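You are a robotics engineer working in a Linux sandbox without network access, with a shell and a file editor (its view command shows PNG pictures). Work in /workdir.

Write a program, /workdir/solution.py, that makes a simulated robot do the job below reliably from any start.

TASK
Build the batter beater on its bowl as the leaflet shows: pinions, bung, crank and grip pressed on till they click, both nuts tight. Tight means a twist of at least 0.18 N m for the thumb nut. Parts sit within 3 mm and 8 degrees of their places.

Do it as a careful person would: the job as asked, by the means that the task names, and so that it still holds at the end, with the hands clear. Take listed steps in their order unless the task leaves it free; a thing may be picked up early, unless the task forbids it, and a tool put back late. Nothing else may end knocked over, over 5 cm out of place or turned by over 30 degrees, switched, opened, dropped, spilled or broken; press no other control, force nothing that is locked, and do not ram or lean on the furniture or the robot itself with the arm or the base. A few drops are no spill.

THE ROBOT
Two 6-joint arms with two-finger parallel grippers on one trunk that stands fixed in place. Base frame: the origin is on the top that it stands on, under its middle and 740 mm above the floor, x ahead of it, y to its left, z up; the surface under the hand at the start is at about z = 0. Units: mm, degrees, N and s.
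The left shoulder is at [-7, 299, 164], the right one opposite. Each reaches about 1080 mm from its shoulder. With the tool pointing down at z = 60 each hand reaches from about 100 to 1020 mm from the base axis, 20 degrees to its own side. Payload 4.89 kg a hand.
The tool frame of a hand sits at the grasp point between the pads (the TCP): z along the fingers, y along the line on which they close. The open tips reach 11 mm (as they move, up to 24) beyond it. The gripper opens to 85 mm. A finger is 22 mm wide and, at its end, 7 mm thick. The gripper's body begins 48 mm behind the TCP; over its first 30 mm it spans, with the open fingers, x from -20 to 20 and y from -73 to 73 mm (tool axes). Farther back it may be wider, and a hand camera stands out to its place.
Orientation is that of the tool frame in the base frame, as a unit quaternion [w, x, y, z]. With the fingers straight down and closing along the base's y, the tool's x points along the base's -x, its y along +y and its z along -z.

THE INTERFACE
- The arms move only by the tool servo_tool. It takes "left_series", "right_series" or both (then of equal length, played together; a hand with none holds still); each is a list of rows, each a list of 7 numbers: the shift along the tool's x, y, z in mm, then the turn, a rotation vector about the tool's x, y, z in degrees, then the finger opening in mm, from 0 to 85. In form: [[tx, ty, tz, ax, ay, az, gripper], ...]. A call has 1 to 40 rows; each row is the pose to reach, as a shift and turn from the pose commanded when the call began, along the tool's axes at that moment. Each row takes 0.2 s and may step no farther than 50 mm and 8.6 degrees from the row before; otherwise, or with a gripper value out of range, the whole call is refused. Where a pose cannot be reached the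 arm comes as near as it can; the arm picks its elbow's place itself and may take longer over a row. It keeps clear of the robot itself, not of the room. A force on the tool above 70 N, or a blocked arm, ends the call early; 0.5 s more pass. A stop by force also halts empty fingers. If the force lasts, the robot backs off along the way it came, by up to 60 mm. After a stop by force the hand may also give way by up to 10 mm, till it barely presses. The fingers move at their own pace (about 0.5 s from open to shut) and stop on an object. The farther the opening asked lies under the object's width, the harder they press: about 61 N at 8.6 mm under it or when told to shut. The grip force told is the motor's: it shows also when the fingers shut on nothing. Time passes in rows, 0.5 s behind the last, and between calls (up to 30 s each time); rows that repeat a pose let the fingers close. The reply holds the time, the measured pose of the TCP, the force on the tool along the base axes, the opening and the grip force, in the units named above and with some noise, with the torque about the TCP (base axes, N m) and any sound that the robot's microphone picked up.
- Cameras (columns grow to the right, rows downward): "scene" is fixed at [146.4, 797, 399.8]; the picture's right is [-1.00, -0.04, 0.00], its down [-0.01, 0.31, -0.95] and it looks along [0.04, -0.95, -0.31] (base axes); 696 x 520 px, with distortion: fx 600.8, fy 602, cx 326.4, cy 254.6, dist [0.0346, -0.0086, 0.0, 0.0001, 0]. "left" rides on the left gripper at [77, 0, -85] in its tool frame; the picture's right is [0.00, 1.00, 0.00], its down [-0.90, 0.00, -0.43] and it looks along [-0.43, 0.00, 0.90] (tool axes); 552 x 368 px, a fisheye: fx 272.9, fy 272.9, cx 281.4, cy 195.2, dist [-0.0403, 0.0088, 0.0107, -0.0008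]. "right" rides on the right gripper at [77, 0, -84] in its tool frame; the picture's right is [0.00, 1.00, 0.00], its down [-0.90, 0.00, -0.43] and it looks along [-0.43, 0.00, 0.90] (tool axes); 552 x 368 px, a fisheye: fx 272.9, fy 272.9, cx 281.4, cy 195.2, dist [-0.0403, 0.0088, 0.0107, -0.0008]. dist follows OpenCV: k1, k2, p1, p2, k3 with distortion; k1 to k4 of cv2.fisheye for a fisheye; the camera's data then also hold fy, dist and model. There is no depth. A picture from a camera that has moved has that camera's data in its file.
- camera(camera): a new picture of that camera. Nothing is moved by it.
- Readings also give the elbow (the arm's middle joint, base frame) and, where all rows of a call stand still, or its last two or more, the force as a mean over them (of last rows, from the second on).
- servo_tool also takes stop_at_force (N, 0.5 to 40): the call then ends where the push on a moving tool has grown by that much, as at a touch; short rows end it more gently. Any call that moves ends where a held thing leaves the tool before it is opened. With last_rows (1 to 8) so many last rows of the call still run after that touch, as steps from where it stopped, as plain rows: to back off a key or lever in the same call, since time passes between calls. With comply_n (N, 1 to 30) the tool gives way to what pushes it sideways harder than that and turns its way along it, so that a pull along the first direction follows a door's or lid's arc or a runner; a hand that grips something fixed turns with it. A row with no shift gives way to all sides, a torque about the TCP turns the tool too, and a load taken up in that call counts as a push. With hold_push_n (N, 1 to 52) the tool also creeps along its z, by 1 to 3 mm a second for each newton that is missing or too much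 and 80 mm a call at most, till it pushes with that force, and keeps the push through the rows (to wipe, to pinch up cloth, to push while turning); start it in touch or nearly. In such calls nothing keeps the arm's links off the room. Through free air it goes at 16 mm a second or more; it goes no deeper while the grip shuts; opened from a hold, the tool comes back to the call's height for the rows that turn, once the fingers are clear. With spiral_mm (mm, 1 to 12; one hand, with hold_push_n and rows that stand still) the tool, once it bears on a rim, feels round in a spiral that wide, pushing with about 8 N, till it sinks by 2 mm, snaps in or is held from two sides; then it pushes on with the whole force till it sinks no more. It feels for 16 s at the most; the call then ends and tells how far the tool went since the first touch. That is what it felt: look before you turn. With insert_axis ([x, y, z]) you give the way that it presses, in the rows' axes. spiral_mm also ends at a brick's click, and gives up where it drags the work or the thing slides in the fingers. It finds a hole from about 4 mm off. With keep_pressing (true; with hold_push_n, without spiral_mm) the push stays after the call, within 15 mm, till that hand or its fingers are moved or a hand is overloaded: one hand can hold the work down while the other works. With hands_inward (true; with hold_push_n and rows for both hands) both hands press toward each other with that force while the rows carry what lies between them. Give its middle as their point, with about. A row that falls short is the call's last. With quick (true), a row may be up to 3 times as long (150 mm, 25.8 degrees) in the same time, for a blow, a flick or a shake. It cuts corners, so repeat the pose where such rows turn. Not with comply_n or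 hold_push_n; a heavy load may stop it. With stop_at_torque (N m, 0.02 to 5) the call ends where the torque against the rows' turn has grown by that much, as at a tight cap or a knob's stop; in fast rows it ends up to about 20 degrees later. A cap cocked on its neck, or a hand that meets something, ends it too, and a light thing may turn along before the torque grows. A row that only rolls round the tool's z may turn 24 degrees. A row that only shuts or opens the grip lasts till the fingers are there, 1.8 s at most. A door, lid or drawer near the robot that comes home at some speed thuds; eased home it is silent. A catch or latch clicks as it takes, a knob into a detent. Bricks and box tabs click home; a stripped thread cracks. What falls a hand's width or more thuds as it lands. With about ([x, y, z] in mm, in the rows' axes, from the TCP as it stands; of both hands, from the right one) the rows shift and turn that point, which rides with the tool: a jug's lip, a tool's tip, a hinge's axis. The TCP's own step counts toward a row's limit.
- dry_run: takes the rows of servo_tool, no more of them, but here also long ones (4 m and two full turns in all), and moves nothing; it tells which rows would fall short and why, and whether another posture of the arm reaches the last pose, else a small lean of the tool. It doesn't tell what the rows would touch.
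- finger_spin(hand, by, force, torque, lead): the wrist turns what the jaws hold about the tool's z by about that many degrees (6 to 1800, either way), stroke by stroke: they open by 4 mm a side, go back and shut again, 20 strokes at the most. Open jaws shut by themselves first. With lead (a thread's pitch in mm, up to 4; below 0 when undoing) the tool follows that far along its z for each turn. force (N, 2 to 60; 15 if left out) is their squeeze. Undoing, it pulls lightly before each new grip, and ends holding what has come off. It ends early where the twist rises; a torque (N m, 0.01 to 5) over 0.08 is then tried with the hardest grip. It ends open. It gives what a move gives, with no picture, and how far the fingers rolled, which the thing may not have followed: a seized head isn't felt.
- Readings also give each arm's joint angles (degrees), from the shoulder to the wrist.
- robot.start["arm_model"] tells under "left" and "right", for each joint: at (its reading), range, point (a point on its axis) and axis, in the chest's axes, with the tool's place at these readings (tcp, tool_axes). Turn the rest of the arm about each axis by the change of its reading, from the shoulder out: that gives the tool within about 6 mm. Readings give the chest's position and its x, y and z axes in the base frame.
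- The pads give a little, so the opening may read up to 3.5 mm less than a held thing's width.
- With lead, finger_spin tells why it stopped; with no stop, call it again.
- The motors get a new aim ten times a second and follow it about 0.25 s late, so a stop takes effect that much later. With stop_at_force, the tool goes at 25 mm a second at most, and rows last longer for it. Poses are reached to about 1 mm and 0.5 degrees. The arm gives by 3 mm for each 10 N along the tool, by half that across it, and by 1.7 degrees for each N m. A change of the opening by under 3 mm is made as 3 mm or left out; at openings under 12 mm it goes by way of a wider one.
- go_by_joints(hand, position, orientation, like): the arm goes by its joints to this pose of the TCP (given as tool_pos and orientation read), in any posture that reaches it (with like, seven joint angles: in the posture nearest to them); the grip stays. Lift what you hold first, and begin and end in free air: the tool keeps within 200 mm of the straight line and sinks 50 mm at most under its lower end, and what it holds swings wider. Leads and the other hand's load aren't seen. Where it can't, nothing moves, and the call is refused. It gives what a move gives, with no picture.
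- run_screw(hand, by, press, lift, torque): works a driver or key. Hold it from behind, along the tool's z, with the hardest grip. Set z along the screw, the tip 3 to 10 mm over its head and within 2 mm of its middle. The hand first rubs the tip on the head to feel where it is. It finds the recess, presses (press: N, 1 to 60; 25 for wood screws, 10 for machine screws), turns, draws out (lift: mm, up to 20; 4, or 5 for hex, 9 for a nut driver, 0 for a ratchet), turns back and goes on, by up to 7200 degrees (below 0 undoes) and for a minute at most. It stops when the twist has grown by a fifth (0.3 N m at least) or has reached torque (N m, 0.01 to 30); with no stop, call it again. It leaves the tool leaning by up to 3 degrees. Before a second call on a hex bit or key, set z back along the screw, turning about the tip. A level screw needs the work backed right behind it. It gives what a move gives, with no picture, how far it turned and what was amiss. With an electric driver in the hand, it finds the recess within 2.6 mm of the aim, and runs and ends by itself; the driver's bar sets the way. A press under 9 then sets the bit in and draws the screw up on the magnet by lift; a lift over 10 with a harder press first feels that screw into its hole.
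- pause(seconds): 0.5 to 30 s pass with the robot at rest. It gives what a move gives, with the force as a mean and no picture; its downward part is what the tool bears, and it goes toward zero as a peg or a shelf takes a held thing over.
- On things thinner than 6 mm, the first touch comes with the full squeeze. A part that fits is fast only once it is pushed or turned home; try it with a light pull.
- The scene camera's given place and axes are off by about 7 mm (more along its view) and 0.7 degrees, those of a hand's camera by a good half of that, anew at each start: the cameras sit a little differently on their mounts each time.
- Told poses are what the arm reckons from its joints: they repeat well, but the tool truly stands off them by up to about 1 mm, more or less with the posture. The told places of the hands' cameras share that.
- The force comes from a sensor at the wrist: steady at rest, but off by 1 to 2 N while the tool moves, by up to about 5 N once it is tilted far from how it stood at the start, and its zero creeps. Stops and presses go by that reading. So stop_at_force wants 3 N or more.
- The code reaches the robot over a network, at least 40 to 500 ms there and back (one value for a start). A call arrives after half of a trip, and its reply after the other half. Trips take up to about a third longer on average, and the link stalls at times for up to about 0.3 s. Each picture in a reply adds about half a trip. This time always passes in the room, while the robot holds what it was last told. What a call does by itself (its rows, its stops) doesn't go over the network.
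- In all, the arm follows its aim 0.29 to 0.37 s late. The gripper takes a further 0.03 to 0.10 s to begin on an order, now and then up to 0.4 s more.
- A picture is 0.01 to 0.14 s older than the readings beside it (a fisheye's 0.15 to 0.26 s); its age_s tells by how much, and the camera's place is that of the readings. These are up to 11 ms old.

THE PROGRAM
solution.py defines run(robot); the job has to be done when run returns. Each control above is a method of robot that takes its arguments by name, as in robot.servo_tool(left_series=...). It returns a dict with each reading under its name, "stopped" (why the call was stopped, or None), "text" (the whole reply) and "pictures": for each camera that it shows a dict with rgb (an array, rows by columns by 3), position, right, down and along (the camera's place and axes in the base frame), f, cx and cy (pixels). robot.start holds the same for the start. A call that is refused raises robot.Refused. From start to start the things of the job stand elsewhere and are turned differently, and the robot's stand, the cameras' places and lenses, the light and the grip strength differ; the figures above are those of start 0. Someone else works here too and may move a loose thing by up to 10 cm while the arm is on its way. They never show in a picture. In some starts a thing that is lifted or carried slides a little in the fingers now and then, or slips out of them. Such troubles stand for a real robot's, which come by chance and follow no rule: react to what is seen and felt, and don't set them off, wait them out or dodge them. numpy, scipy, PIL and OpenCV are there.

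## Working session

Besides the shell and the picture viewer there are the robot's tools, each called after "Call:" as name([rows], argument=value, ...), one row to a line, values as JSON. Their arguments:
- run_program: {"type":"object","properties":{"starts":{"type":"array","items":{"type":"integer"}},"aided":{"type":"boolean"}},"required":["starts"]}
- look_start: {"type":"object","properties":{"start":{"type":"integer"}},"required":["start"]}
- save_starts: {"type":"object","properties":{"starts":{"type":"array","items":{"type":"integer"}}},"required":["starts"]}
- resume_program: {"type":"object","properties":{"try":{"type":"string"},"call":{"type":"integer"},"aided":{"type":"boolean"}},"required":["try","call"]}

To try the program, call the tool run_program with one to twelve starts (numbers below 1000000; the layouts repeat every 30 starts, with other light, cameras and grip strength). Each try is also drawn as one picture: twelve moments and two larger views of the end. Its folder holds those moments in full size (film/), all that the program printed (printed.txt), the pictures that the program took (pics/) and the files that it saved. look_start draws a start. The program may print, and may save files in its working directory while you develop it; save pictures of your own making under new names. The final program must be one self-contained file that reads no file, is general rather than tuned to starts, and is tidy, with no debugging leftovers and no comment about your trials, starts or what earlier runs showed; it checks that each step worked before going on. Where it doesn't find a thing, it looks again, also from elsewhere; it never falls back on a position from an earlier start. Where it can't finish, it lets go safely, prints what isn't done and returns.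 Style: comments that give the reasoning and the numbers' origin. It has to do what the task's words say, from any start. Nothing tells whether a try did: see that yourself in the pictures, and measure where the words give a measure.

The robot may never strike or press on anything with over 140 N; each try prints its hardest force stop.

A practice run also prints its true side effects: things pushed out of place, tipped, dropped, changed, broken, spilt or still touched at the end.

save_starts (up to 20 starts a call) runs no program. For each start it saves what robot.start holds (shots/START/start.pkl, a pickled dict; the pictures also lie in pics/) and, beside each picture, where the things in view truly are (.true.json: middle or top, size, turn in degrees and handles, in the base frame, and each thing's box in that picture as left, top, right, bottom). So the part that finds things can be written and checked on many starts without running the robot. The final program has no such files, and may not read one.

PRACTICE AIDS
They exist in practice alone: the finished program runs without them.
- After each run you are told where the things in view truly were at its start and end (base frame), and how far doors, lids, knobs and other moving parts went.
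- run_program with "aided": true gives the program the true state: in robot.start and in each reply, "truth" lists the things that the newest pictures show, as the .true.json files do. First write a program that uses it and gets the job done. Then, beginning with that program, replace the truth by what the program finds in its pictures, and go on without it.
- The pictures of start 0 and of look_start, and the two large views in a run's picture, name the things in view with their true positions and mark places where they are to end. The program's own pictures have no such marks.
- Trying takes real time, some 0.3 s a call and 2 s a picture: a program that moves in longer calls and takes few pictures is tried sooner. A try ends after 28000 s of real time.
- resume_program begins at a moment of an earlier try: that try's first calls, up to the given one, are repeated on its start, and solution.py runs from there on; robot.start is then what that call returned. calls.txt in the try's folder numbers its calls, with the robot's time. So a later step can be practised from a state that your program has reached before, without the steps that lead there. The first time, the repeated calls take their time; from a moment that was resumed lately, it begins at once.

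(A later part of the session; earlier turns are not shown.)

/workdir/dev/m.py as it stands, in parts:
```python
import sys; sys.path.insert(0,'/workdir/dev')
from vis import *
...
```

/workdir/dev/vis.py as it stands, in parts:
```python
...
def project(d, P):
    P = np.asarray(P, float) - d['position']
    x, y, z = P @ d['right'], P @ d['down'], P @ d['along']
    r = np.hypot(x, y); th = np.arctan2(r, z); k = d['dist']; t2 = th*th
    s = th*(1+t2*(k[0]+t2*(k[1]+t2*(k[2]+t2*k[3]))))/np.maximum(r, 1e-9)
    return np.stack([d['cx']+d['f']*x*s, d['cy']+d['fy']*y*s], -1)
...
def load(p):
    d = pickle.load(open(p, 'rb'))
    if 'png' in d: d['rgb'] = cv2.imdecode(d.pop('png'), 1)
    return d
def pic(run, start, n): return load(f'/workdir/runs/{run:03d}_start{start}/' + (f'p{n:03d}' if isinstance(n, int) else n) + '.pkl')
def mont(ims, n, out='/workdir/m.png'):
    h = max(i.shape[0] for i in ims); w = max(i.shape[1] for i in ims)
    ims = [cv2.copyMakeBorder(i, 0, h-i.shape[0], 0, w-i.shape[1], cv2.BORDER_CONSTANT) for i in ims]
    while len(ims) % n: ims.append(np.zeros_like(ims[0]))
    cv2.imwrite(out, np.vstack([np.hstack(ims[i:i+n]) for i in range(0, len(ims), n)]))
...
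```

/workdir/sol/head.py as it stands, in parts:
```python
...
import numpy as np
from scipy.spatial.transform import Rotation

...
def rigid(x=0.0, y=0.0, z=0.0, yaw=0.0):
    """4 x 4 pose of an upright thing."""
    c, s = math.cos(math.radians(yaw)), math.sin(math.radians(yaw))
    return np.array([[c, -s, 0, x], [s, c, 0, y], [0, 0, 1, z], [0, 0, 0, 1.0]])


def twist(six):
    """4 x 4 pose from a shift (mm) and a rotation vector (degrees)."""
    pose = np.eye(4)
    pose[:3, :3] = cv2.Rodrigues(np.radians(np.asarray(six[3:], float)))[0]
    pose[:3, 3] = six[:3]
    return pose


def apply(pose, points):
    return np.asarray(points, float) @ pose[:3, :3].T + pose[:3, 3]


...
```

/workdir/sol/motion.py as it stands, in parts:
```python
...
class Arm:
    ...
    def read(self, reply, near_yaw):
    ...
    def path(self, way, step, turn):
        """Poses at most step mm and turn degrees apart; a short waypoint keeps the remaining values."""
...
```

View /workdir/m.png

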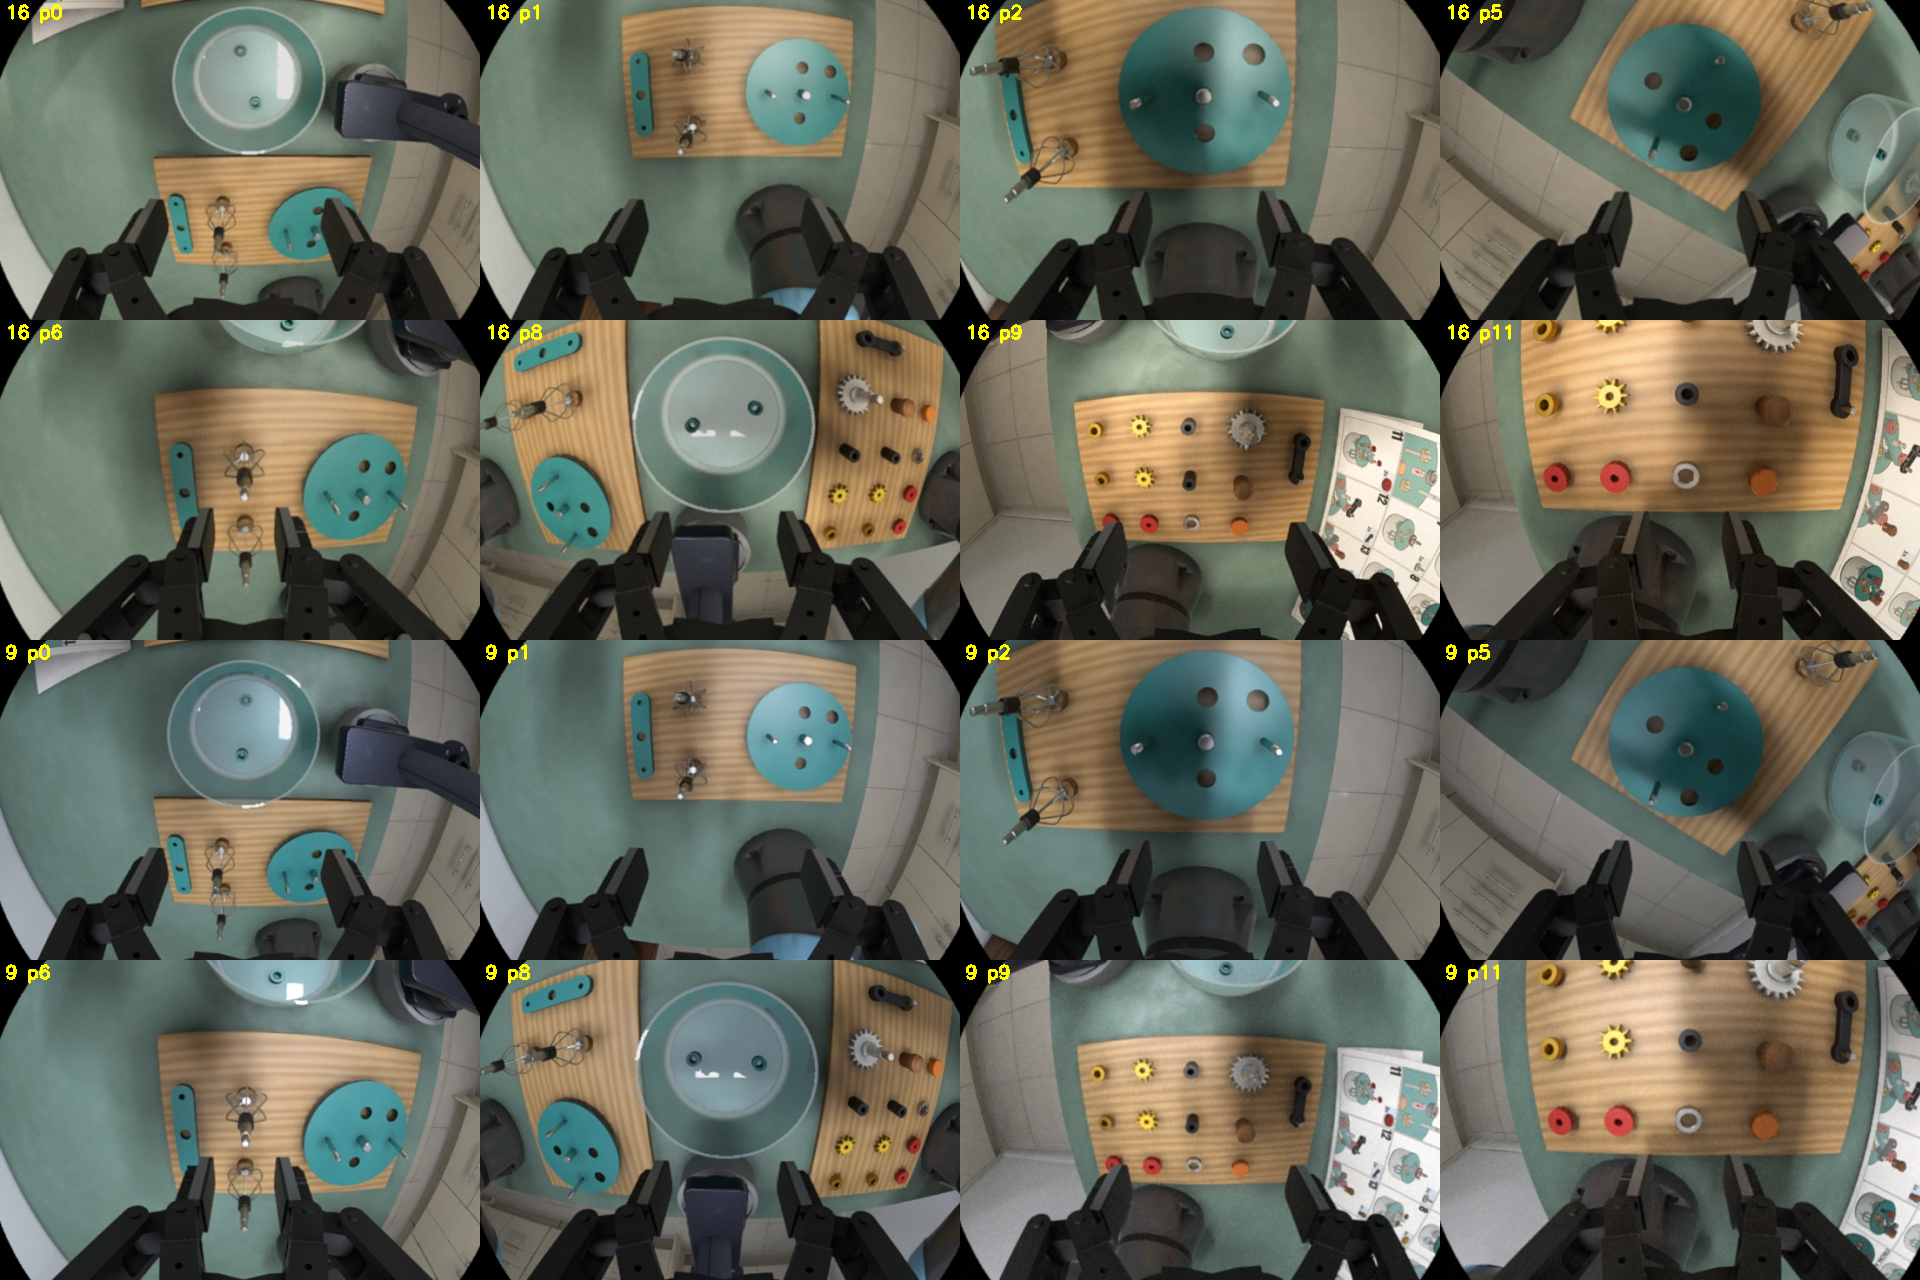

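```bash
cd /workdir && cat > sol/shapes.py <<'E'


# ---------------------------------------------------------------- shapes of the parts

def circle(x, y, r):
    a = np.linspace(0, 2 * np.pi, int(np.clip(4 * r, 16, 120)), endpoint=False)
    return np.stack([x + r * np.cos(a), y + r * np.sin(a)], 1), np.stack([-np.sin(a), np.cos(a)], 1)


def strokes(pairs, spacing=1.5):
    """Points and directions along straight lines, given by their ends."""
    points, directions = [], []
    for a, b in np.asarray(pairs, float):
        length = np.linalg.norm(b - a)
        count = max(1, round(length / spacing))
        points += [a + (b - a) * (i + 0.5) / count for i in range(count)]
        directions += [(b - a) / length] * count
    return np.array(points), np.array(directions)


def teeth(count, first, root, tip, root_width, tip_width):
    """Outline of a gear whose teeth taper straight from root to tip; one points at the angle `first`."""
    corners = np.array([[root, -root_width / 2], [tip, -tip_width / 2], [tip, tip_width / 2], [root, root_width / 2]])
    ring = np.vstack([corners @ rigid(yaw=first + 360 * i / count)[:2, :2].T for i in range(count)])
    return strokes(list(zip(ring, np.roll(ring, -1, 0))))


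@dataclass(eq=False)
class Shape:
    """A rigid thing in its own frame: upright drums and bores (x, y, radius, bottom, top), and other level edges."""
    name: str
    drums: list
    bores: list = field(default_factory=list)
    lines: list = field(default_factory=list)  # ((points, directions), height)
    cores: list = field(default_factory=list)  # drums that fill the other outlines: they hide, but show no edge
    period: float = 0.0  # degrees after which it looks the same again; 0 if it is round
    face: float = None  # height of the level face by which it is searched for
    hue: tuple = None  # range of its hue in degrees; None for grey, black and bare metal

    def __post_init__(self):
        rims = [(circle(x, y, r), z) for x, y, r, *ends in self.drums + self.bores for z in ends] + self.lines
        self.points = np.vstack([np.c_[p, np.full(len(p), z)] for (p, _), z in rims])
        self.directions = np.vstack([np.c_[d, np.zeros(len(d))] for (_, d), _ in rims])
        self.solids = np.array(self.drums + self.cores, float)
        self.bottom, self.top = self.solids[:, 3].min(), self.solids[:, 4].max()
        self.radius = float(np.max(np.hypot(self.solids[:, 0], self.solids[:, 1]) + self.solids[:, 2]))
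        self.face = self.top if self.face is None else self.face

    def edges(self, eye):
        """Points and directions of the edges that show from `eye`, with the flanks of the drums."""
        points, directions = [self.points], [self.directions]
        for x, y, r, low, high in self.drums:
            away = math.hypot(eye[0] - x, eye[1] - y)
            heights = np.arange(low + 1.5, high - 1, 2.0)
            if away > 2 * r and len(heights):
                toward, aside = math.atan2(eye[1] - y, eye[0] - x), math.acos(r / away)
                for a in (toward - aside, toward + aside):
                    points.append(np.c_[np.tile([x + r * math.cos(a), y + r * math.sin(a)], (len(heights), 1)), heights])
                    directions.append(np.tile([0, 0, 1.0], (len(heights), 1)))
        points, directions = np.vstack(points), np.vstack(directions)
        shown = ~self.hides(points, eye, -0.15)
        return points[shown], directions[shown]

    def hides(self, points, eye, margin):
        """Which of the points lie behind this shape, grown by margin, for the eye (all in its frame)."""
        ray = (eye - points)[:, None]
        rise = np.where(np.abs(ray[..., 2]) < 1e-6, 1e-6, ray[..., 2])
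        ends = [np.clip((z - points[:, 2:]) / rise, 0, 1) for z in (self.solids[:, 3] + 0.02, self.solids[:, 4] - 0.02)]
        first, last = np.minimum(*ends), np.maximum(*ends)
        start, level = points[:, None, :2], ray[..., :2]
        nearest = np.clip(((self.solids[:, :2] - start) * level).sum(2) / ((level ** 2).sum(2) + 1e-9), first, last)
        distance = np.linalg.norm(start + nearest[..., None] * level - self.solids[:, :2], axis=2)
        hidden = (last > first) & (distance < self.solids[:, 2] + margin)
        for x, y, r, low, high in self.bores:
            through = (self.solids[:, 4] > low) & (self.solids[:, 3] < high)
            for t in (first, last):
                through = through & (np.linalg.norm(start + t[..., None] * level - [x, y], axis=2) < r - margin)
            hidden &= ~through
        return hidden.any(1)


def round_part(name, steps, bore=None, **more):
    """A turned part from its (radius, bottom, top) steps."""
    bores = [(0, 0, bore, min(s[1] for s in steps), max(s[2] for s in steps))] if bore else []
    return Shape(name, [(0, 0, *step) for step in steps], bores, **more)


TEAL, YELLOW, ORANGE, RED = (150, 205), (36, 65), (10, 34), (-25, 12)
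SOCKETS, STUDS, FILLER, CRANK_PIN = [(0, 34), (0, -34)], [(46, 0), (-46, 0)], (-40.3, -33.1), (0, -50)
BOARD = 10.0  # top of the two boards that the kit lies on
HALF_CIRCLES = [(p[k], d[k]) for x in (46, -46) for p, d in [circle(x, 0, 13)] for k in [np.abs(p[:, 0]) > 46]]

# Sizes in mm, measured on the parts. Each frame is turned as the leaflet's view from above shows the part; its
# origin is under the part's axis, but the deck's is on its top face.
BOWL = Shape('bowl', [(x, y, 7.7, 5, 15) for x, y in SOCKETS], [(x, y, 3.3, 5, 15) for x, y in SOCKETS],
             lines=[(circle(0, 0, 70), 88), (circle(0, 0, 67.3), 88)], period=180, face=88)
WHISK = round_part('whisk', [(5, 15, 18), (6, 64.5, 79.5), (4, 79.5, 97), (3, 97, 108)], cores=[(0, 0, 2.5, 0, 64.5)])
DECK = Shape('deck', [(0, 0, 72.8, -5.3, 0), (0, 0, 6, 0, 21)] + [(x, y, 3, 0, 44.6) for x, y in STUDS],
             [(x, y, 7.8, -5.3, 0) for x, y in SOCKETS] + [(*FILLER, 8.7, -5.3, 0)],
             cores=[(0, 0, 1, -13.3, -5.3)], period=360, face=0, hue=TEAL)
BUSH = round_part('bush', [(7, 0, 6), (9.9, 6, 14)], 4.7, hue=YELLOW)
BUNG = round_part('bung', [(8.3, 0, 7), (12, 7, 17)], hue=ORANGE)
WASHER = round_part('washer', [(10.9, 0, 9)], 6.5)
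GEAR = Shape('drive gear', [(0, 0, 10, 10, 15.5), (0, 0, 6, 15.5, 43), (0, 0, 4.75, 43, 56)],
             lines=[(teeth(18, 90, 18.6, 24, 4, 1.6), 10)], cores=[(0, 0, 21, 0, 10)], period=20, face=10)
PINION = Shape('pinion', [], [(0, 0, 3.15, 0, 10)], lines=[(teeth(10, 0, 8.9, 14.5, 4, 1.6), 10)],
               cores=[(0, 0, 11, 0, 10)], period=36, hue=YELLOW)
POST = round_part('post', [(7.9, 0, 27)], 3.7)
BRIDGE = Shape('bridge', [], [(x, y, 3.3, 0, 9) for x, y in STUDS] + [(0, 0, 6.2, 0, 9)],
               lines=[(line, z) for z in (0, 9) for line in HALF_CIRCLES + [strokes([[(-46, y), (46, y)] for y in (13, -13)])]],
               cores=[(x, 0, 13, 0, 9) for x in np.linspace(-46, 46, 24)], period=180, hue=TEAL)
NUT = round_part('thumb nut', [(12.65, 0, 14)], 3.3, hue=RED)
CRANK = Shape('crank', [(0, 0, 10, 0, 13.5), (*CRANK_PIN, 9.5, 0, 8), (*CRANK_PIN, 3, 8, 24)], [(0, 0, 5, 0, 13.5)],
              lines=[(strokes([[(x, -9), (x, -42)] for x in (6.75, -6.75)]), z) for z in (0, 8)],
              cores=[(0, y, 6.75, 0, 8) for y in np.linspace(-14, -42, 10)], period=360, face=8)
GRIP = round_part('grip', [(10, 0, 20), (12, 22, 29), (8, 29, 33)], face=29, hue=ORANGE)
E
cat > sol/vision.py <<'E'


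# ---------------------------------------------------------------- seeing

FINGER_TIP = 24.0  # how far the tips reach beyond the TCP when they are no more than 25 mm apart
FAINT = 7.0  # grey levels per pixel: about the slope of the boards' grain, so weaker edges count for little


def tip_reach(gap):
    """The tips draw back on an arc as they open, to 11 mm at 85 mm."""
    return float(np.interp(gap, [25, 38, 45, 60, 85], [FINGER_TIP, 22.2, 21.2, 18.5, 11]))


class View:
    """A picture of a hand's fisheye camera. `mount` is shared by all its pictures: true pose = told pose @ mount."""

    def __init__(self, picture, mount, tool, gap):
        self.picture, self.mount, self.tool, self.gap = picture, mount, tool, gap
        self.rgb = cv2.GaussianBlur(picture['rgb'].astype(np.float32), (0, 0), 0.6)
        u, _, v = np.linalg.svd(np.stack([picture[axis] for axis in ('right', 'down', 'along')], 1))
        self.told = np.eye(4)
        self.told[:3, :3], self.told[:3, 3] = u @ v, picture['position']

    @property
    def frame(self):
        return self.told @ self.mount

    def project(self, points, frame=None):
        frame = self.frame if frame is None else frame
        x, y, z = np.moveaxis((points - frame[:3, 3]) @ frame[:3, :3], -1, 0)
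        off_axis = np.hypot(x, y)
        angle = np.arctan2(off_axis, z)
        scale = angle * np.polyval([*self.picture['dist'][::-1], 1], angle ** 2) / np.maximum(off_axis, 1e-9)
        return np.stack([self.picture['cx'] + self.picture['f'] * x * scale, self.picture['cy'] + self.picture['fy'] * y * scale], -1)

    def sample(self, pixels):
        """Colours at an array of rows by columns by (u, v)."""
        return cv2.remap(self.rgb, pixels.astype(np.float32), None, cv2.INTER_CUBIC, borderMode=cv2.BORDER_REPLICATE)

    def shows(self, points):
        """Which points are inside the picture's bright circle and not behind the gripper."""
        u, v = np.moveaxis(self.project(points), -1, 0)
        rows, columns = self.rgb.shape[:2]
        shown = (u > 4) & (u < columns - 5) & (v > 4) & (v < rows - 5)
        shown &= np.hypot(u - self.picture['cx'], v - self.picture['cy']) < 0.97 * self.picture['f']
        back = np.linalg.inv(self.tool)
        eye, local = apply(back, self.frame[:3, 3]), apply(back, points)
        for x in (11.5, 0, -11.5):  # front, middle and back of the 22 mm wide fingers
            at = eye + (local - eye) * np.clip((eye[0] - x) / np.maximum(eye[0] - local[..., :1], 1e-6), 0, 1)
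            behind_tip = tip_reach(self.gap) + 1 - at[..., 2]
            outward = np.abs(at[..., 1]) - self.gap / 2
            thick = np.interp(behind_tip, [0, 20, 21, 37, 38], [9, 9, 16, 16, 70])  # finger, knuckle, linkage
            shown &= ~((at[..., 0] < 11.6) & (behind_tip > 0) & (((outward > -1) & (outward < thick)) | (at[..., 2] < -40)))
        return shown

    def edges(self, shape, pose, others=()):
        """The shape's edges in this picture: points in its frame, their pixels and unit normals there."""
        eye = self.frame[:3, 3]
        local, directions = shape.edges(apply(np.linalg.inv(pose), eye))
        points = apply(pose, local)
        shown = self.shows(points)
        for other, place in others:
            back = np.linalg.inv(place)
            shown &= ~other.hides(apply(back, points), apply(back, eye), 0.5)
        pixels = self.project(points[shown])
        along = self.project(apply(pose, local[shown] + directions[shown])) - pixels
        along /= np.linalg.norm(along, axis=1, keepdims=True) + 1e-9
        return local[shown], pixels, along[:, ::-1] * [1, -1]

    def nearest_edges(self, pixels, normals, reach):
        """How far along each normal the best colour edge within reach (pixels) lies, and a weight for it."""
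        steps = np.arange(-reach - 1, reach + 1.01, 0.5)
        line = pixels[:, None] + steps[:, None] * normals[:, None]
        aside = (normals[:, ::-1] * [1, -1])[:, None]
        profile = sum(self.sample(line + k * aside) for k in (-0.8, 0, 0.8)) / 3
        slope, steps = np.linalg.norm(profile[:, 2:] - profile[:, :-2], axis=2), steps[1:-1]
        before, middle, after = slope[:, :-2], slope[:, 1:-1], slope[:, 2:]
        merit = ((middle >= before) & (middle >= after)) * np.sqrt(middle) * np.exp(-(steps[1:-1] / reach) ** 2)
        best = np.arange(len(pixels)), merit.argmax(1)
        between = 0.5 * (before[best] - after[best]) / np.minimum(before[best] - 2 * middle[best] + after[best], -1e-6)
        weight = (merit[best] > 0) * middle[best] ** 2 / (middle[best] ** 2 + (1.5 * FAINT) ** 2)
        return steps[1:-1][best[1]] + 0.5 * np.clip(between, -1, 1), weight

    def agreement(self, pixels, normals):
        """Per edge point: near 1 where the picture has an edge that runs the same way, about 0 by chance."""
        aside = normals[:, ::-1] * [1, -1]
        a, b, c, d = np.moveaxis(self.sample(pixels[:, None] + 0.5 * np.stack([normals, -normals, aside, -aside], 1)), 1, 0)
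        across, along = ((a - b) ** 2).sum(1), ((c - d) ** 2).sum(1)
        return (across - along) / (across + along + FAINT ** 2)


def likeness(shape, pose, views, others=()):
    """Mean agreement of the shape's edges with the pictures; a handful of points alone can't make it high."""
    total, count = 0.0, 10
    for view in views:
        _, pixels, normals = view.edges(shape, pose, others)
        if len(pixels):
            total, count = total + view.agreement(pixels, normals).sum(), count + len(pixels)
    return total / count


def fit(shape, pose, views, slack, reach=2.5, others=(), mount_slack=(0,) * 6):
    """The pose at which the shape's edges lie best on those in the pictures.

    slack is the error to expect in the given pose (mm along its axes, then degrees about them; 0 holds a value),
    reach the error in pixels. With mount_slack the camera's mount is fitted too, and changed in place.
    """
    prior = np.array([*slack, *mount_slack], float)
    free = np.flatnonzero(prior)
    values, mount = np.zeros(12), views[0].mount.copy()
    for window in [w for w in (12, 8, 5, 3.5) if w <= reach] + [min(reach, 2.5), 1.5, 1.5, 1.0]:
        found = []
        for view in views:
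            local, pixels, normals = view.edges(shape, pose @ twist(values[:6]), others)
            if len(pixels):
                offsets, weights = view.nearest_edges(pixels, normals, window)
                found.append((view, local, pixels + offsets[:, None] * normals, normals, weights))
        if not found:
            break

        def misses(v):
            place, change = pose @ twist(v[:6]), twist(v[6:])
            return np.concatenate([((view.project(apply(place, local), view.told @ mount @ change) - seen) * normals).sum(1)
                                   for view, local, seen, normals, _ in found])

        miss = misses(values)
        slopes = np.stack([(misses(values + 0.01 * np.eye(12)[i]) - miss) / 0.01 for i in free], 1)
        strength, step = np.concatenate([item[4] for item in found]), np.zeros(len(free))
        for _ in range(5):
            # Cauchy weights shut out edges of other things; a pixel's error is taken as 0.5, as neighbours err alike.
            weight = strength / (1 + ((miss + slopes @ step) / (0.3 * window)) ** 2) / 0.5 ** 2
            step = -np.linalg.solve(slopes.T @ (weight[:, None] * slopes) + np.diag(prior[free] ** -2),
                                    slopes.T @ (weight * miss) + values[free] / prior[free] ** 2)
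        values[free] += step
        if any(mount_slack):
            views[0].mount[:] = mount @ twist(values[6:])
    return pose @ twist(values[:6])


def level_edges(views, z, xs, ys):
    """The edges of the level plane at z as complex numbers of twice their angle, so that dark on light and light
    on dark add up. Only what truly lies at this height falls on the same place in pictures from different sides."""
    plane = np.stack([*np.meshgrid(xs, ys), np.full((len(ys), len(xs)), z)], -1)
    total, count = 0, 0
    for view in views:
        flat, shown = view.sample(view.project(plane)), view.shows(plane)
        dy, dx = np.gradient(flat, axis=(0, 1))
        xx, yy, xy = (dx * dx).sum(2), (dy * dy).sum(2), (dx * dy).sum(2)
        total, count = total + shown * (xx - yy + 2j * xy) / (xx + yy + FAINT ** 2), count + shown
    return (total / np.maximum(count, 1)).astype(np.complex64)


def candidates(shape, views, z, area, count):
    """Upright poses at height z within area (x0, x1, y0, y1) where the edges of the shape's face match best."""
    pad = math.ceil(shape.radius if shape is not BOWL else 70) + 2
    xs, ys = (np.arange(math.floor(low) - pad, high + pad) for low, high in (area[:2], area[2:]))
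    spectrum = fft.fft2(level_edges(views, z + shape.face, xs, ys), [fft.next_fast_len(len(v)) for v in (ys, xs)])
    on_face = shape.points[:, 2] == shape.face
    points, directions = shape.points[on_face, :2] @ [1, 1j], shape.directions[on_face, :2] @ [1, 1j]
    best, best_yaw = np.full(spectrum.shape, -1.0), np.zeros(spectrum.shape)
    # The turns are so close that the face's farthest point moves by 3 mm.
    for yaw in np.linspace(0, shape.period, max(1, round(shape.period * np.abs(points).max() / 172)), endpoint=False):
        turn, stencil = np.exp(1j * math.radians(yaw)), np.zeros(spectrum.shape, np.complex64)
        cells = tuple(np.rint(part).astype(int) for part in ((points * turn).imag, (points * turn).real))
        np.add.at(stencil, cells, (1j * directions * turn) ** 2 / len(points))
        match = fft.ifft2(spectrum * fft.fft2(stencil).conj()).real
        best_yaw[match > best] = yaw
        best = np.maximum(best, match)
    best, poses = best[pad:len(ys) - pad, pad:len(xs) - pad].copy(), []
    for _ in range(count):
        row, column = np.unravel_index(best.argmax(), best.shape)
        poses.append(rigid(xs[pad + column], ys[pad + row], z, best_yaw[pad + row, pad + column]))
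        cv2.circle(best, (int(column), int(row)), 4, -1.0, -1)
    return poses
E
sed -i 's/^from scipy.spatial.transform import Rotation/from scipy import fft\nfrom scipy.spatial.transform import Rotation/' sol/head.py
cat > dev/t.py <<'E'
"""offline test helpers"""
import sys, time; sys.path.insert(0, '/workdir/dev')
from vis import *
import types
_m = types.ModuleType('solv'); sys.modules['solv'] = _m
exec(''.join(open(f'/workdir/sol/{n}.py').read() for n in ('head', 'motion', 'shapes', 'vision')), _m.__dict__)
globals().update({k: v for k, v in _m.__dict__.items() if not k.startswith('__')})
np.set_printoptions(precision=2, suppress=True, linewidth=200)
def view(d, mount):
    p, q = d['tool']; T = np.eye(4); T[:3, 3] = p
    T[:3, :3] = q if np.shape(q) == (3, 3) else Rotation.from_quat([*q[1:], q[0]]).as_matrix()
    v = View(d, mount, T, d['gap']); t = d.get('truth'); v.truth = (t['things'] if isinstance(t, dict) else t) or []
    return v
def six(T): return np.r_[T[:3, 3], Rotation.from_matrix(T[:3, :3]).as_rotvec(degrees=True)]
def true(v, name): return [t for t in v.truth if name in t['name']]
def overlay(v, items, centre=None, half=None, size=380, label=None, others=(), draw=True, gamma=1):
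    if centre is None:
        uv = v.project(apply(items[0][1], items[0][0].points)); centre = (uv.min(0)+uv.max(0))/2; half = half or (uv.max(0)-uv.min(0)).max()*0.6+3
    s = size/(2*half); M = np.array([[s, 0, size/2-s*centre[0]], [0, s, size/2-s*centre[1]]])
    im = cv2.warpAffine(np.ascontiguousarray(v.picture['rgb'][..., ::-1]), M, (size, size), flags=cv2.INTER_CUBIC)
    if gamma != 1: im = (255*(im/255.)**gamma).astype(np.uint8)
    for sh, pose in items if draw else []:
        _, px, n = v.edges(sh, pose, others)
        if not len(px): continue
        for p, a in zip(px, v.agreement(px, n)):
            q = (M[:, :2] @ p+M[:, 2])*16; cv2.circle(im, (int(q[0]), int(q[1])), 18, (0, 255, 0) if a > 0.4 else (255, 0, 255), -1, cv2.LINE_AA, 4)
    if label: cv2.putText(im, label, (4, 14), 0, 0.45, (0, 255, 255), 1)
    return im
STARTS20 = (16, 9, 3, 4, 22, 25, 12, 17)
E
cat > dev/t1.py <<'E'
from t import *
cal = {}; ims = []
for s in STARTS20:
    mount = np.eye(4); V = [view(pic(20, s, n), mount) for n in range(9)]
    t0 = time.time()
    c = candidates(DECK, [V[1]], BOARD+13.3, (-30, 300, 100, 350), 2); t1 = time.time()
    D = fit(DECK, c[0], [V[1]], (5, 5, 5, 0, 0, 10), reach=5); l1 = likeness(DECK, D, [V[1]])
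    D[2, 3] = BOARD+13.3
    D = fit(DECK, D, V[1:6], (5, 5, 0.01, 0, 0, 5), reach=12, mount_slack=(4, 4, 4, .6, .6, .6))
    print(s, six(c[0])[[0, 1, 5]], round(l1, 2), six(D)[[0, 1, 2, 5]], true(V[1], 'gear deck')[0]['centre'], true(V[1], 'gear deck')[0]['yaw']+90, 'mount', six(mount), [round(float(likeness(DECK, D, [v])), 2) for v in V[1:6]], round(t1-t0, 1), round(time.time()-t1, 1))
    print('   single', *[six(np.linalg.inv(D) @ fit(DECK, D, [v], (2, 2, 2, 0, 0, 2)))[[0, 1, 2, 5]] for v in V[1:6]])
    cal[s] = mount.copy()
    if s in (16, 9): ims += [overlay(v, [(DECK, D)], size=470) for v in V[2:6]]
pickle.dump(cal, open('/workdir/dev/cal20r.pkl', 'wb')); mont(ims, 4)
E
cd dev && python3 t1.py
```

```text
16 [ 54. 193.   0.] 0.8 [ 51.82 199.96  23.3   -0.03] [52.0, 200.0, 39.0] 0.0 mount [ 0.22  6.79 -3.51 -0.17 -0.28  0.47] [0.81, 0.72, 0.7, 0.69, 0.7] 0.4 0.2
   single [-0.33  0.15 -1.08  0.26] [-0.06 -0.01  0.19 -0.12] [ 0.02 -0.03  0.05 -0.14] [0.07 0.1  0.06 0.13] [-0.05 -0.13 -0.22 -0.1 ]
9 [ 50. 200.   0.] 0.8 [ 51.49 199.98  23.3   -0.26] [52.0, 200.0, 39.0] 0.0 mount [ 0.4   1.7  -2.95  0.01 -0.37 -0.5 ] [0.79, 0.72, 0.71, 0.63, 0.69] 0.4 0.2
   single [-0.64  0.33 -1.33  0.29] [ 0.09 -0.1  -0.09 -0.13] [-0.03  0.09  0.09  0.03] [ 0.01 -0.06 -0.04 -0.03] [0.01 0.07 0.26 0.07]
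3 [ 52.   220.    -2.37] 0.78 [ 53.73 218.14  23.3   -2.57] [54.0, 218.0, 39.0] -3.0 mount [-0.06 -2.46  3.87  0.06 -0.04  0.08] [0.77, 0.7, 0.7, 0.64, 0.68] 0.3 0.2
   single [-0.19  0.13 -0.57  0.34] [ 0.04  0.08 -0.01 -0.07] [-0.08 -0.12  0.11  0.08] [ 0.16 -0.08  0.08 -0.16] [-0.19  0.09 -0.01  0.1 ]
4 [ 54. 248.   0.] 0.8 [ 52.11 249.71  23.3   -0.11] [52.0, 250.0, 39.0] 0.0 mount [-1.6   1.98 -2.54  0.05  0.35  0.22] [0.79, 0.73, 0.77, 0.73, 0.73] 0.4 0.2
   single [-0.37  0.42 -0.78  0.5 ] [ 0.06  0.05  0.07 -0.06] [ 0.03 -0.03  0.06  0.04] [ 0.02 -0.15 -0.09  0.04] [-0.1   0.15  0.    0.09]
22 [ 49. 213.   0.] 0.78 [ 54.61 213.66  23.3    0.13] [54.0, 214.0, 39.0] 0.0 mount [-5.12 -1.91  2.97 -0.02 -0.04  0.46] [0.78, 0.72, 0.75, 0.64, 0.72] 0.3 0.2
   single [-0.35  0.21 -1.11  0.2 ] [0.03 0.01 0.03 0.07] [ 0.03  0.1  -0.2   0.27] [ 0.09 -0.06  0.02 -0.15] [-0.01 -0.04  0.25 -0.17]
25 [ 57.   221.    -2.37] 0.81 [ 53.81 217.84  23.3   -3.35] [54.0, 218.0, 39.0] -4.0 mount [-0.25 -2.05 -6.15 -0.19  0.32 -0.09] [0.82, 0.72, 0.75, 0.67, 0.74] 0.4 0.2
   single [-0.46  0.29 -1.23  0.36] [-0.08  0.06 -0.03 -0.15] [ 0.24  0.04 -0.14  0.08] [ 0.09 -0.01  0.2   0.08] [-0.11 -0.11 -0.08 -0.25]
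12 [ 54. 195.   0.] 0.78 [ 52.43 200.33  23.3    0.  ] [52.0, 200.0, 39.0] 0.0 mount [ 0.84  2.27  6.48 -0.09  0.28  0.26] [0.78, 0.71, 0.75, 0.64, 0.73] 0.3 0.2
   single [-0.25  0.1  -0.73  0.18] [ 0.   -0.06  0.1  -0.12] [-0.01  0.09 -0.36  0.02] [-0.03 -0.05  0.    0.02] [ 0.1   0.06  0.3  -0.05]
17 [ 61.   196.     4.74] 0.77 [ 54.24 193.47  23.3    4.02] [55.0, 193.0, 39.0] 4.0 mount [ 2.33  1.16 -9.8  -0.09  0.36 -0.12] [0.77, 0.69, 0.74, 0.61, 0.68] 0.4 0.2
   single [-0.45  0.14 -0.71  0.61] [ 0.15  0.06  0.12 -0.18] [-0.06  0.03  0.03  0.13] [ 0.24 -0.36 -0.14  0.07] [-0.27  0.24 -0.02  0.14]
```

View /workdir/m.png

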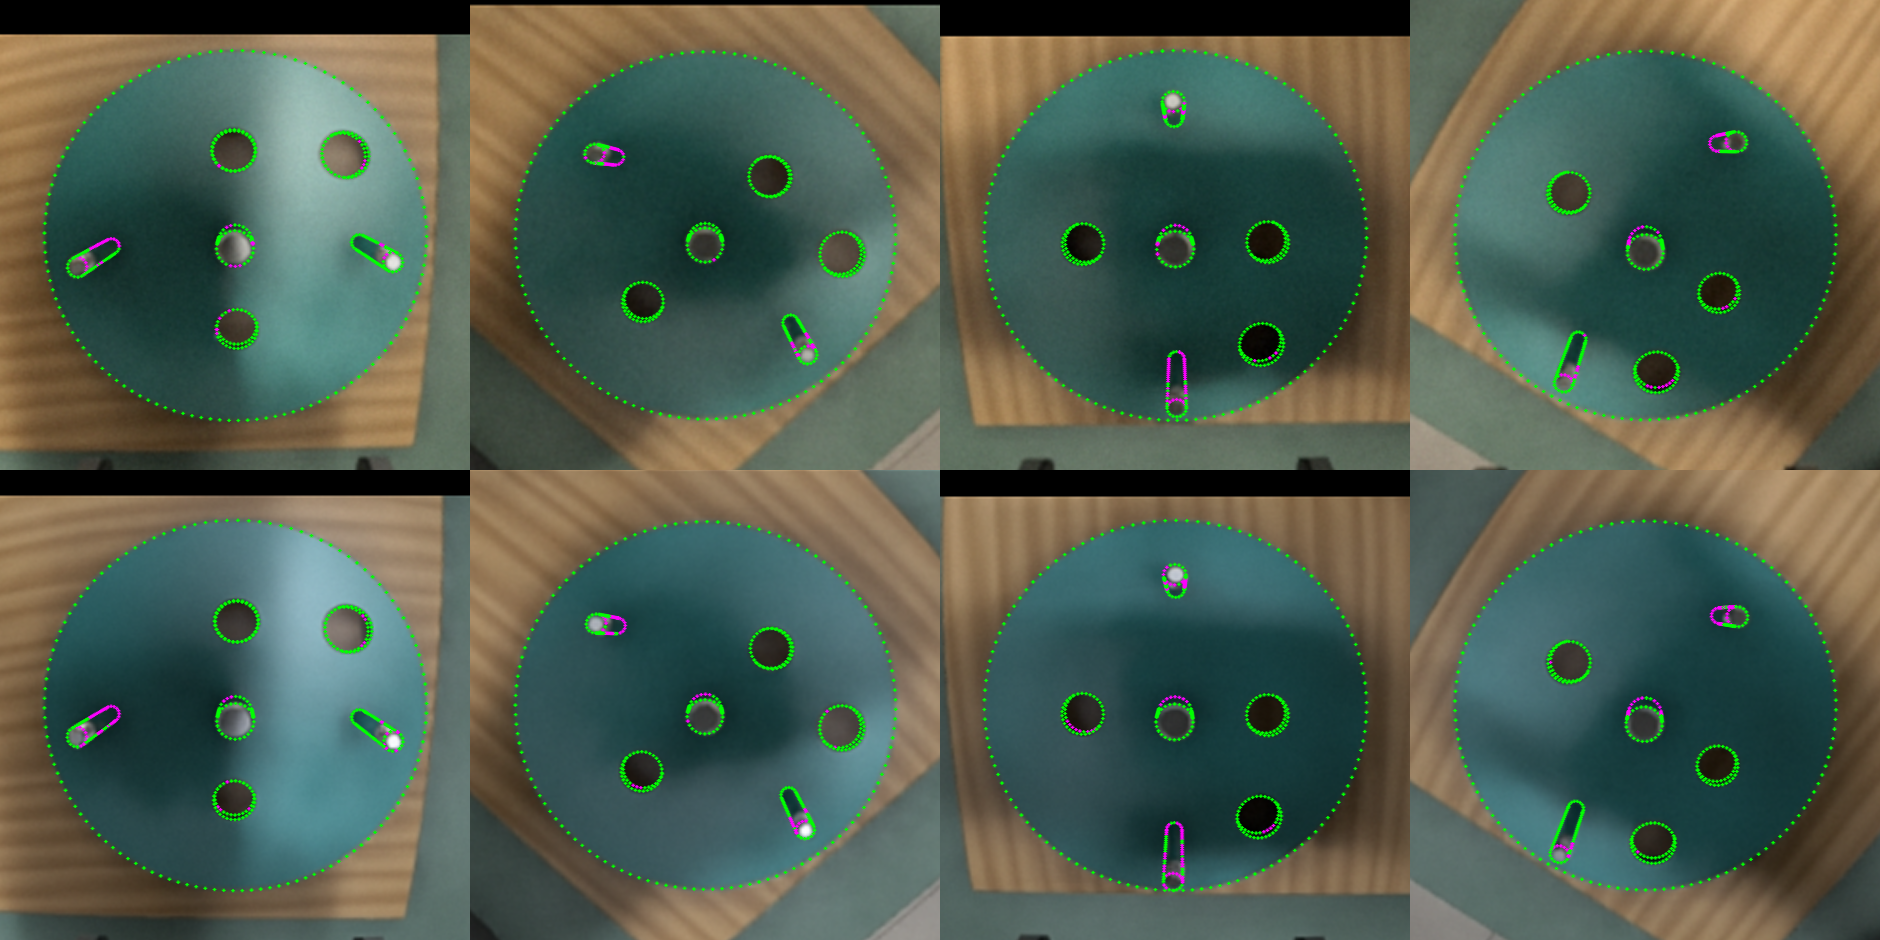

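```bash
cd /workdir/dev && cat > meas.py <<'E'
from t import *
def labels(shape, local):
    """ring id of each edge point, radial unit"""
    rings = [(x, y, r, z) for x, y, r, *e in shape.drums+shape.bores for z in e]
    out, rad = [], np.zeros_like(local)
    for i, p in enumerate(local):
        lab = None
        for x, y, r, lo, hi in shape.drums+shape.bores:
            if abs(np.hypot(p[0]-x, p[1]-y)-r) < 1e-6 and lo-1e-6 <= p[2] <= hi+1e-6:
                lab = (round(math.hypot(x, y)), r, float(p[2]) if p[2] in (lo, hi) else 'side'); rad[i, :2] = (p[:2]-[x, y])/r; break
        if lab is None:
            lab = ('line', round(float(np.hypot(*p[:2]))) if shape.name == 'bowl' else 0, float(p[2])); rad[i, :2] = p[:2]/np.hypot(*p[:2])
        out.append(lab)
    return out, rad
def measure(groups, fixed=(), bias=False, win=1.5, extra=None):
    """groups: (views, shape, pose, slack, mount_slack, others). joint linear solve for ring dr, dz"""
    rows = []; keys = {}
    def key(k, s): return keys.setdefault(k, (len(keys), s))[0]
    for g, (views, shape, pose, slack, ms, others) in enumerate(groups):
        for v in views:
            local, px, n = v.edges(shape, pose, others)
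            if not len(px): continue
            off, w = v.nearest_edges(px, n, win); lab, rad = labels(shape, local)
            d = lambda L=local, P=pose, F=None: ((v.project(apply(P, L), F)-px)*n).sum(1)/0.01
            cols = [(np.full(len(px), key((g, i), s)), d(P=pose @ twist(0.01*np.eye(6)[i]))) for i, s in enumerate(slack) if s]
            cols += [(np.full(len(px), key(('m', id(v.mount), i), s)), d(F=v.frame @ twist(0.01*np.eye(6)[i]))) for i, s in enumerate(ms) if s]
            dr = d(L=local+0.01*rad)
            cols.append((np.array([key(('dr', l), 1e-4 if ('dr', l) in fixed else 1) for l in lab]), dr))
            cols.append((np.array([key(('dz', l), 1e-4 if ('dz', l) in fixed else 1.5) for l in lab]), d(L=local+[0, 0, 0.01])))
            if extra:
                for name, D in extra(local, lab).items(): cols.append((np.full(len(px), key(('dx', name), 1)), d(L=local+0.01*D)))
            if bias: cols.append((np.array([key(('db', l), 1 if l[1] > 60 else 1e-4) for l in lab]), np.sign(dr)))
            rows.append((cols, off, w, lab))
    N = sum(len(r[1]) for r in rows); J = np.zeros((N, len(keys))); i = 0
    for cols, off, w, lab in rows:
        for k, c in cols: J[i+np.arange(len(off)), k] += c
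        i += len(off)
    y = np.concatenate([r[1] for r in rows]); w0 = np.concatenate([r[2] for r in rows]); lab = sum((r[3] for r in rows), [])
    P = np.diag([s**-2 for _, s in keys.values()]); x = np.zeros(len(keys))
    for _ in range(8):
        w = w0/(1+((J @ x-y)/0.35)**2)/0.25; H = J.T @ (w[:, None]*J)+P; x = np.linalg.solve(H, J.T @ (w*y))
    sd = np.sqrt(np.diag(np.linalg.inv(H))); res = np.abs(J @ x-y)
    for l in sorted(set(lab), key=str):
        m = np.array([a == l for a in lab]); a, b = keys['dr', l][0], keys['dz', l][0]
        print(f'  {str(l):24s} n {m.sum():4d} w {w0[m].mean():.2f} res {np.median(res[m & (w0 > .2)]) if (m & (w0 > .2)).any() else 0:.2f} dr {x[a]:+.2f}±{sd[a]:.2f} dz {x[b]:+.2f}±{sd[b]:.2f}', *([f'bias {x[keys["db", l][0]]:+.2f}'] if bias and l[1] > 60 else []))
    for k, (i, _) in keys.items():
        if k[0] == 'dx': print('  ', k, round(x[i], 2), round(sd[i], 2))
E
cat > t2.py <<'E'
from meas import *
cal = pickle.load(open('cal20r.pkl', 'rb')); G = []
for s in STARTS20:
    mount = cal[s]; V = [view(pic(20, s, n), mount) for n in range(9)]; t = true(V[1], 'gear deck')[0]
    D = fit(DECK, rigid(*t['centre'][:2], 23.3, t['yaw']+90), V[1:6], (2, 2, 0.01, 0, 0, 2))
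    G.append((V[1:8], DECK, D, (2, 2, 0.01, 0, 0, 2), (4, 4, 4, .6, .6, .6), ()))
def extra(local, lab):
    o = {}
    for name, rr in (('sock', 34), ('stud', 46)):
        m = np.array([l[0] == rr for l in lab]); D = np.zeros_like(local); k = 1 if rr == 34 else 0; D[m, k] = np.sign(local[m, k]); o[name] = D
    m = np.array([l[0] == 52 for l in lab]); o['fx'] = m[:, None]*np.array([1., 0, 0]); o['fy'] = m[:, None]*np.array([0., 1, 0])
    return o
measure(G, fixed=[('dz', (0, 72.8, 0.0))], extra=extra); print(); measure(G, fixed=[('dz', (0, 72.8, 0.0))], bias=True, extra=extra)
E
python3 t2.py
```

```text
  (0, 6, 'side')           n 1115 w 0.83 res 0.27 dr -0.01±0.02 dz -0.00±1.50
  (0, 6, 0.0)              n  714 w 0.65 res 0.20 dr -0.14±0.04 dz +0.42±0.10
  (0, 6, 21.0)             n 1300 w 0.87 res 0.34 dr +0.11±0.02 dz +0.15±0.07
  (0, 72.8, 'side')        n   42 w 0.87 res 0.12 dr +0.09±0.09 dz -0.00±1.50
  (0, 72.8, -5.3)          n  982 w 0.70 res 0.42 dr -0.62±0.04 dz -1.40±0.16
  (0, 72.8, 0.0)           n 6304 w 0.82 res 0.15 dr -0.02±0.01 dz +0.00±0.00
  (34, 7.8, -5.3)          n 1859 w 0.72 res 0.37 dr +0.52±0.02 dz +0.69±0.10
  (34, 7.8, 0.0)           n 3270 w 0.90 res 0.19 dr +0.13±0.01 dz +0.12±0.04
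  (46, 3, 'side')          n 4795 w 0.75 res 0.26 dr -0.05±0.01 dz -0.05±1.50
  (46, 3, 0.0)             n 1066 w 0.70 res 0.16 dr -0.14±0.02 dz +0.59±0.08
  (46, 3, 44.6)            n 1680 w 0.79 res 0.57 dr -0.68±0.02 dz -0.07±0.06
  (52, 8.7, -5.3)          n  965 w 0.68 res 0.73 dr +0.72±0.04 dz -0.07±0.15
  (52, 8.7, 0.0)           n 1904 w 0.91 res 0.21 dr +0.22±0.01 dz +0.26±0.06
   ('dx', 'sock') -0.0 0.01
   ('dx', 'stud') 0.02 0.01
   ('dx', 'fx') 0.3 0.03
   ('dx', 'fy') 0.06 0.02

  (0, 6, 'side')           n 1115 w 0.83 res 0.27 dr -0.01±0.02 dz +0.00±1.50
  (0, 6, 0.0)              n  714 w 0.65 res 0.20 dr -0.14±0.04 dz +0.38±0.10
  (0, 6, 21.0)             n 1300 w 0.87 res 0.34 dr +0.11±0.02 dz +0.12±0.07
  (0, 72.8, 'side')        n   42 w 0.87 res 0.11 dr -0.15±0.51 dz +0.00±1.50 bias +0.25
  (0, 72.8, -5.3)          n  982 w 0.70 res 0.41 dr -0.43±0.24 dz -1.36±0.17 bias -0.17
  (0, 72.8, 0.0)           n 6304 w 0.82 res 0.15 dr +0.16±0.05 dz +0.00±0.00 bias -0.19
  (34, 7.8, -5.3)          n 1859 w 0.72 res 0.37 dr +0.53±0.02 dz +0.67±0.11
  (34, 7.8, 0.0)           n 3270 w 0.90 res 0.19 dr +0.14±0.01 dz +0.08±0.05
  (46, 3, 'side')          n 4795 w 0.75 res 0.25 dr -0.05±0.01 dz -0.05±1.50
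  (46, 3, 0.0)             n 1066 w 0.70 res 0.16 dr -0.14±0.02 dz +0.54±0.08
  (46, 3, 44.6)            n 1680 w 0.79 res 0.57 dr -0.67±0.02 dz -0.09±0.06
  (52, 8.7, -5.3)          n  965 w 0.68 res 0.74 dr +0.72±0.04 dz -0.13±0.15
  (52, 8.7, 0.0)           n 1904 w 0.91 res 0.22 dr +0.23±0.01 dz +0.21±0.07
   ('dx', 'sock') 0.0 0.01
   ('dx', 'stud') 0.02 0.01
   ('dx', 'fx') 0.29 0.03
   ('dx', 'fy') 0.05 0.02
```

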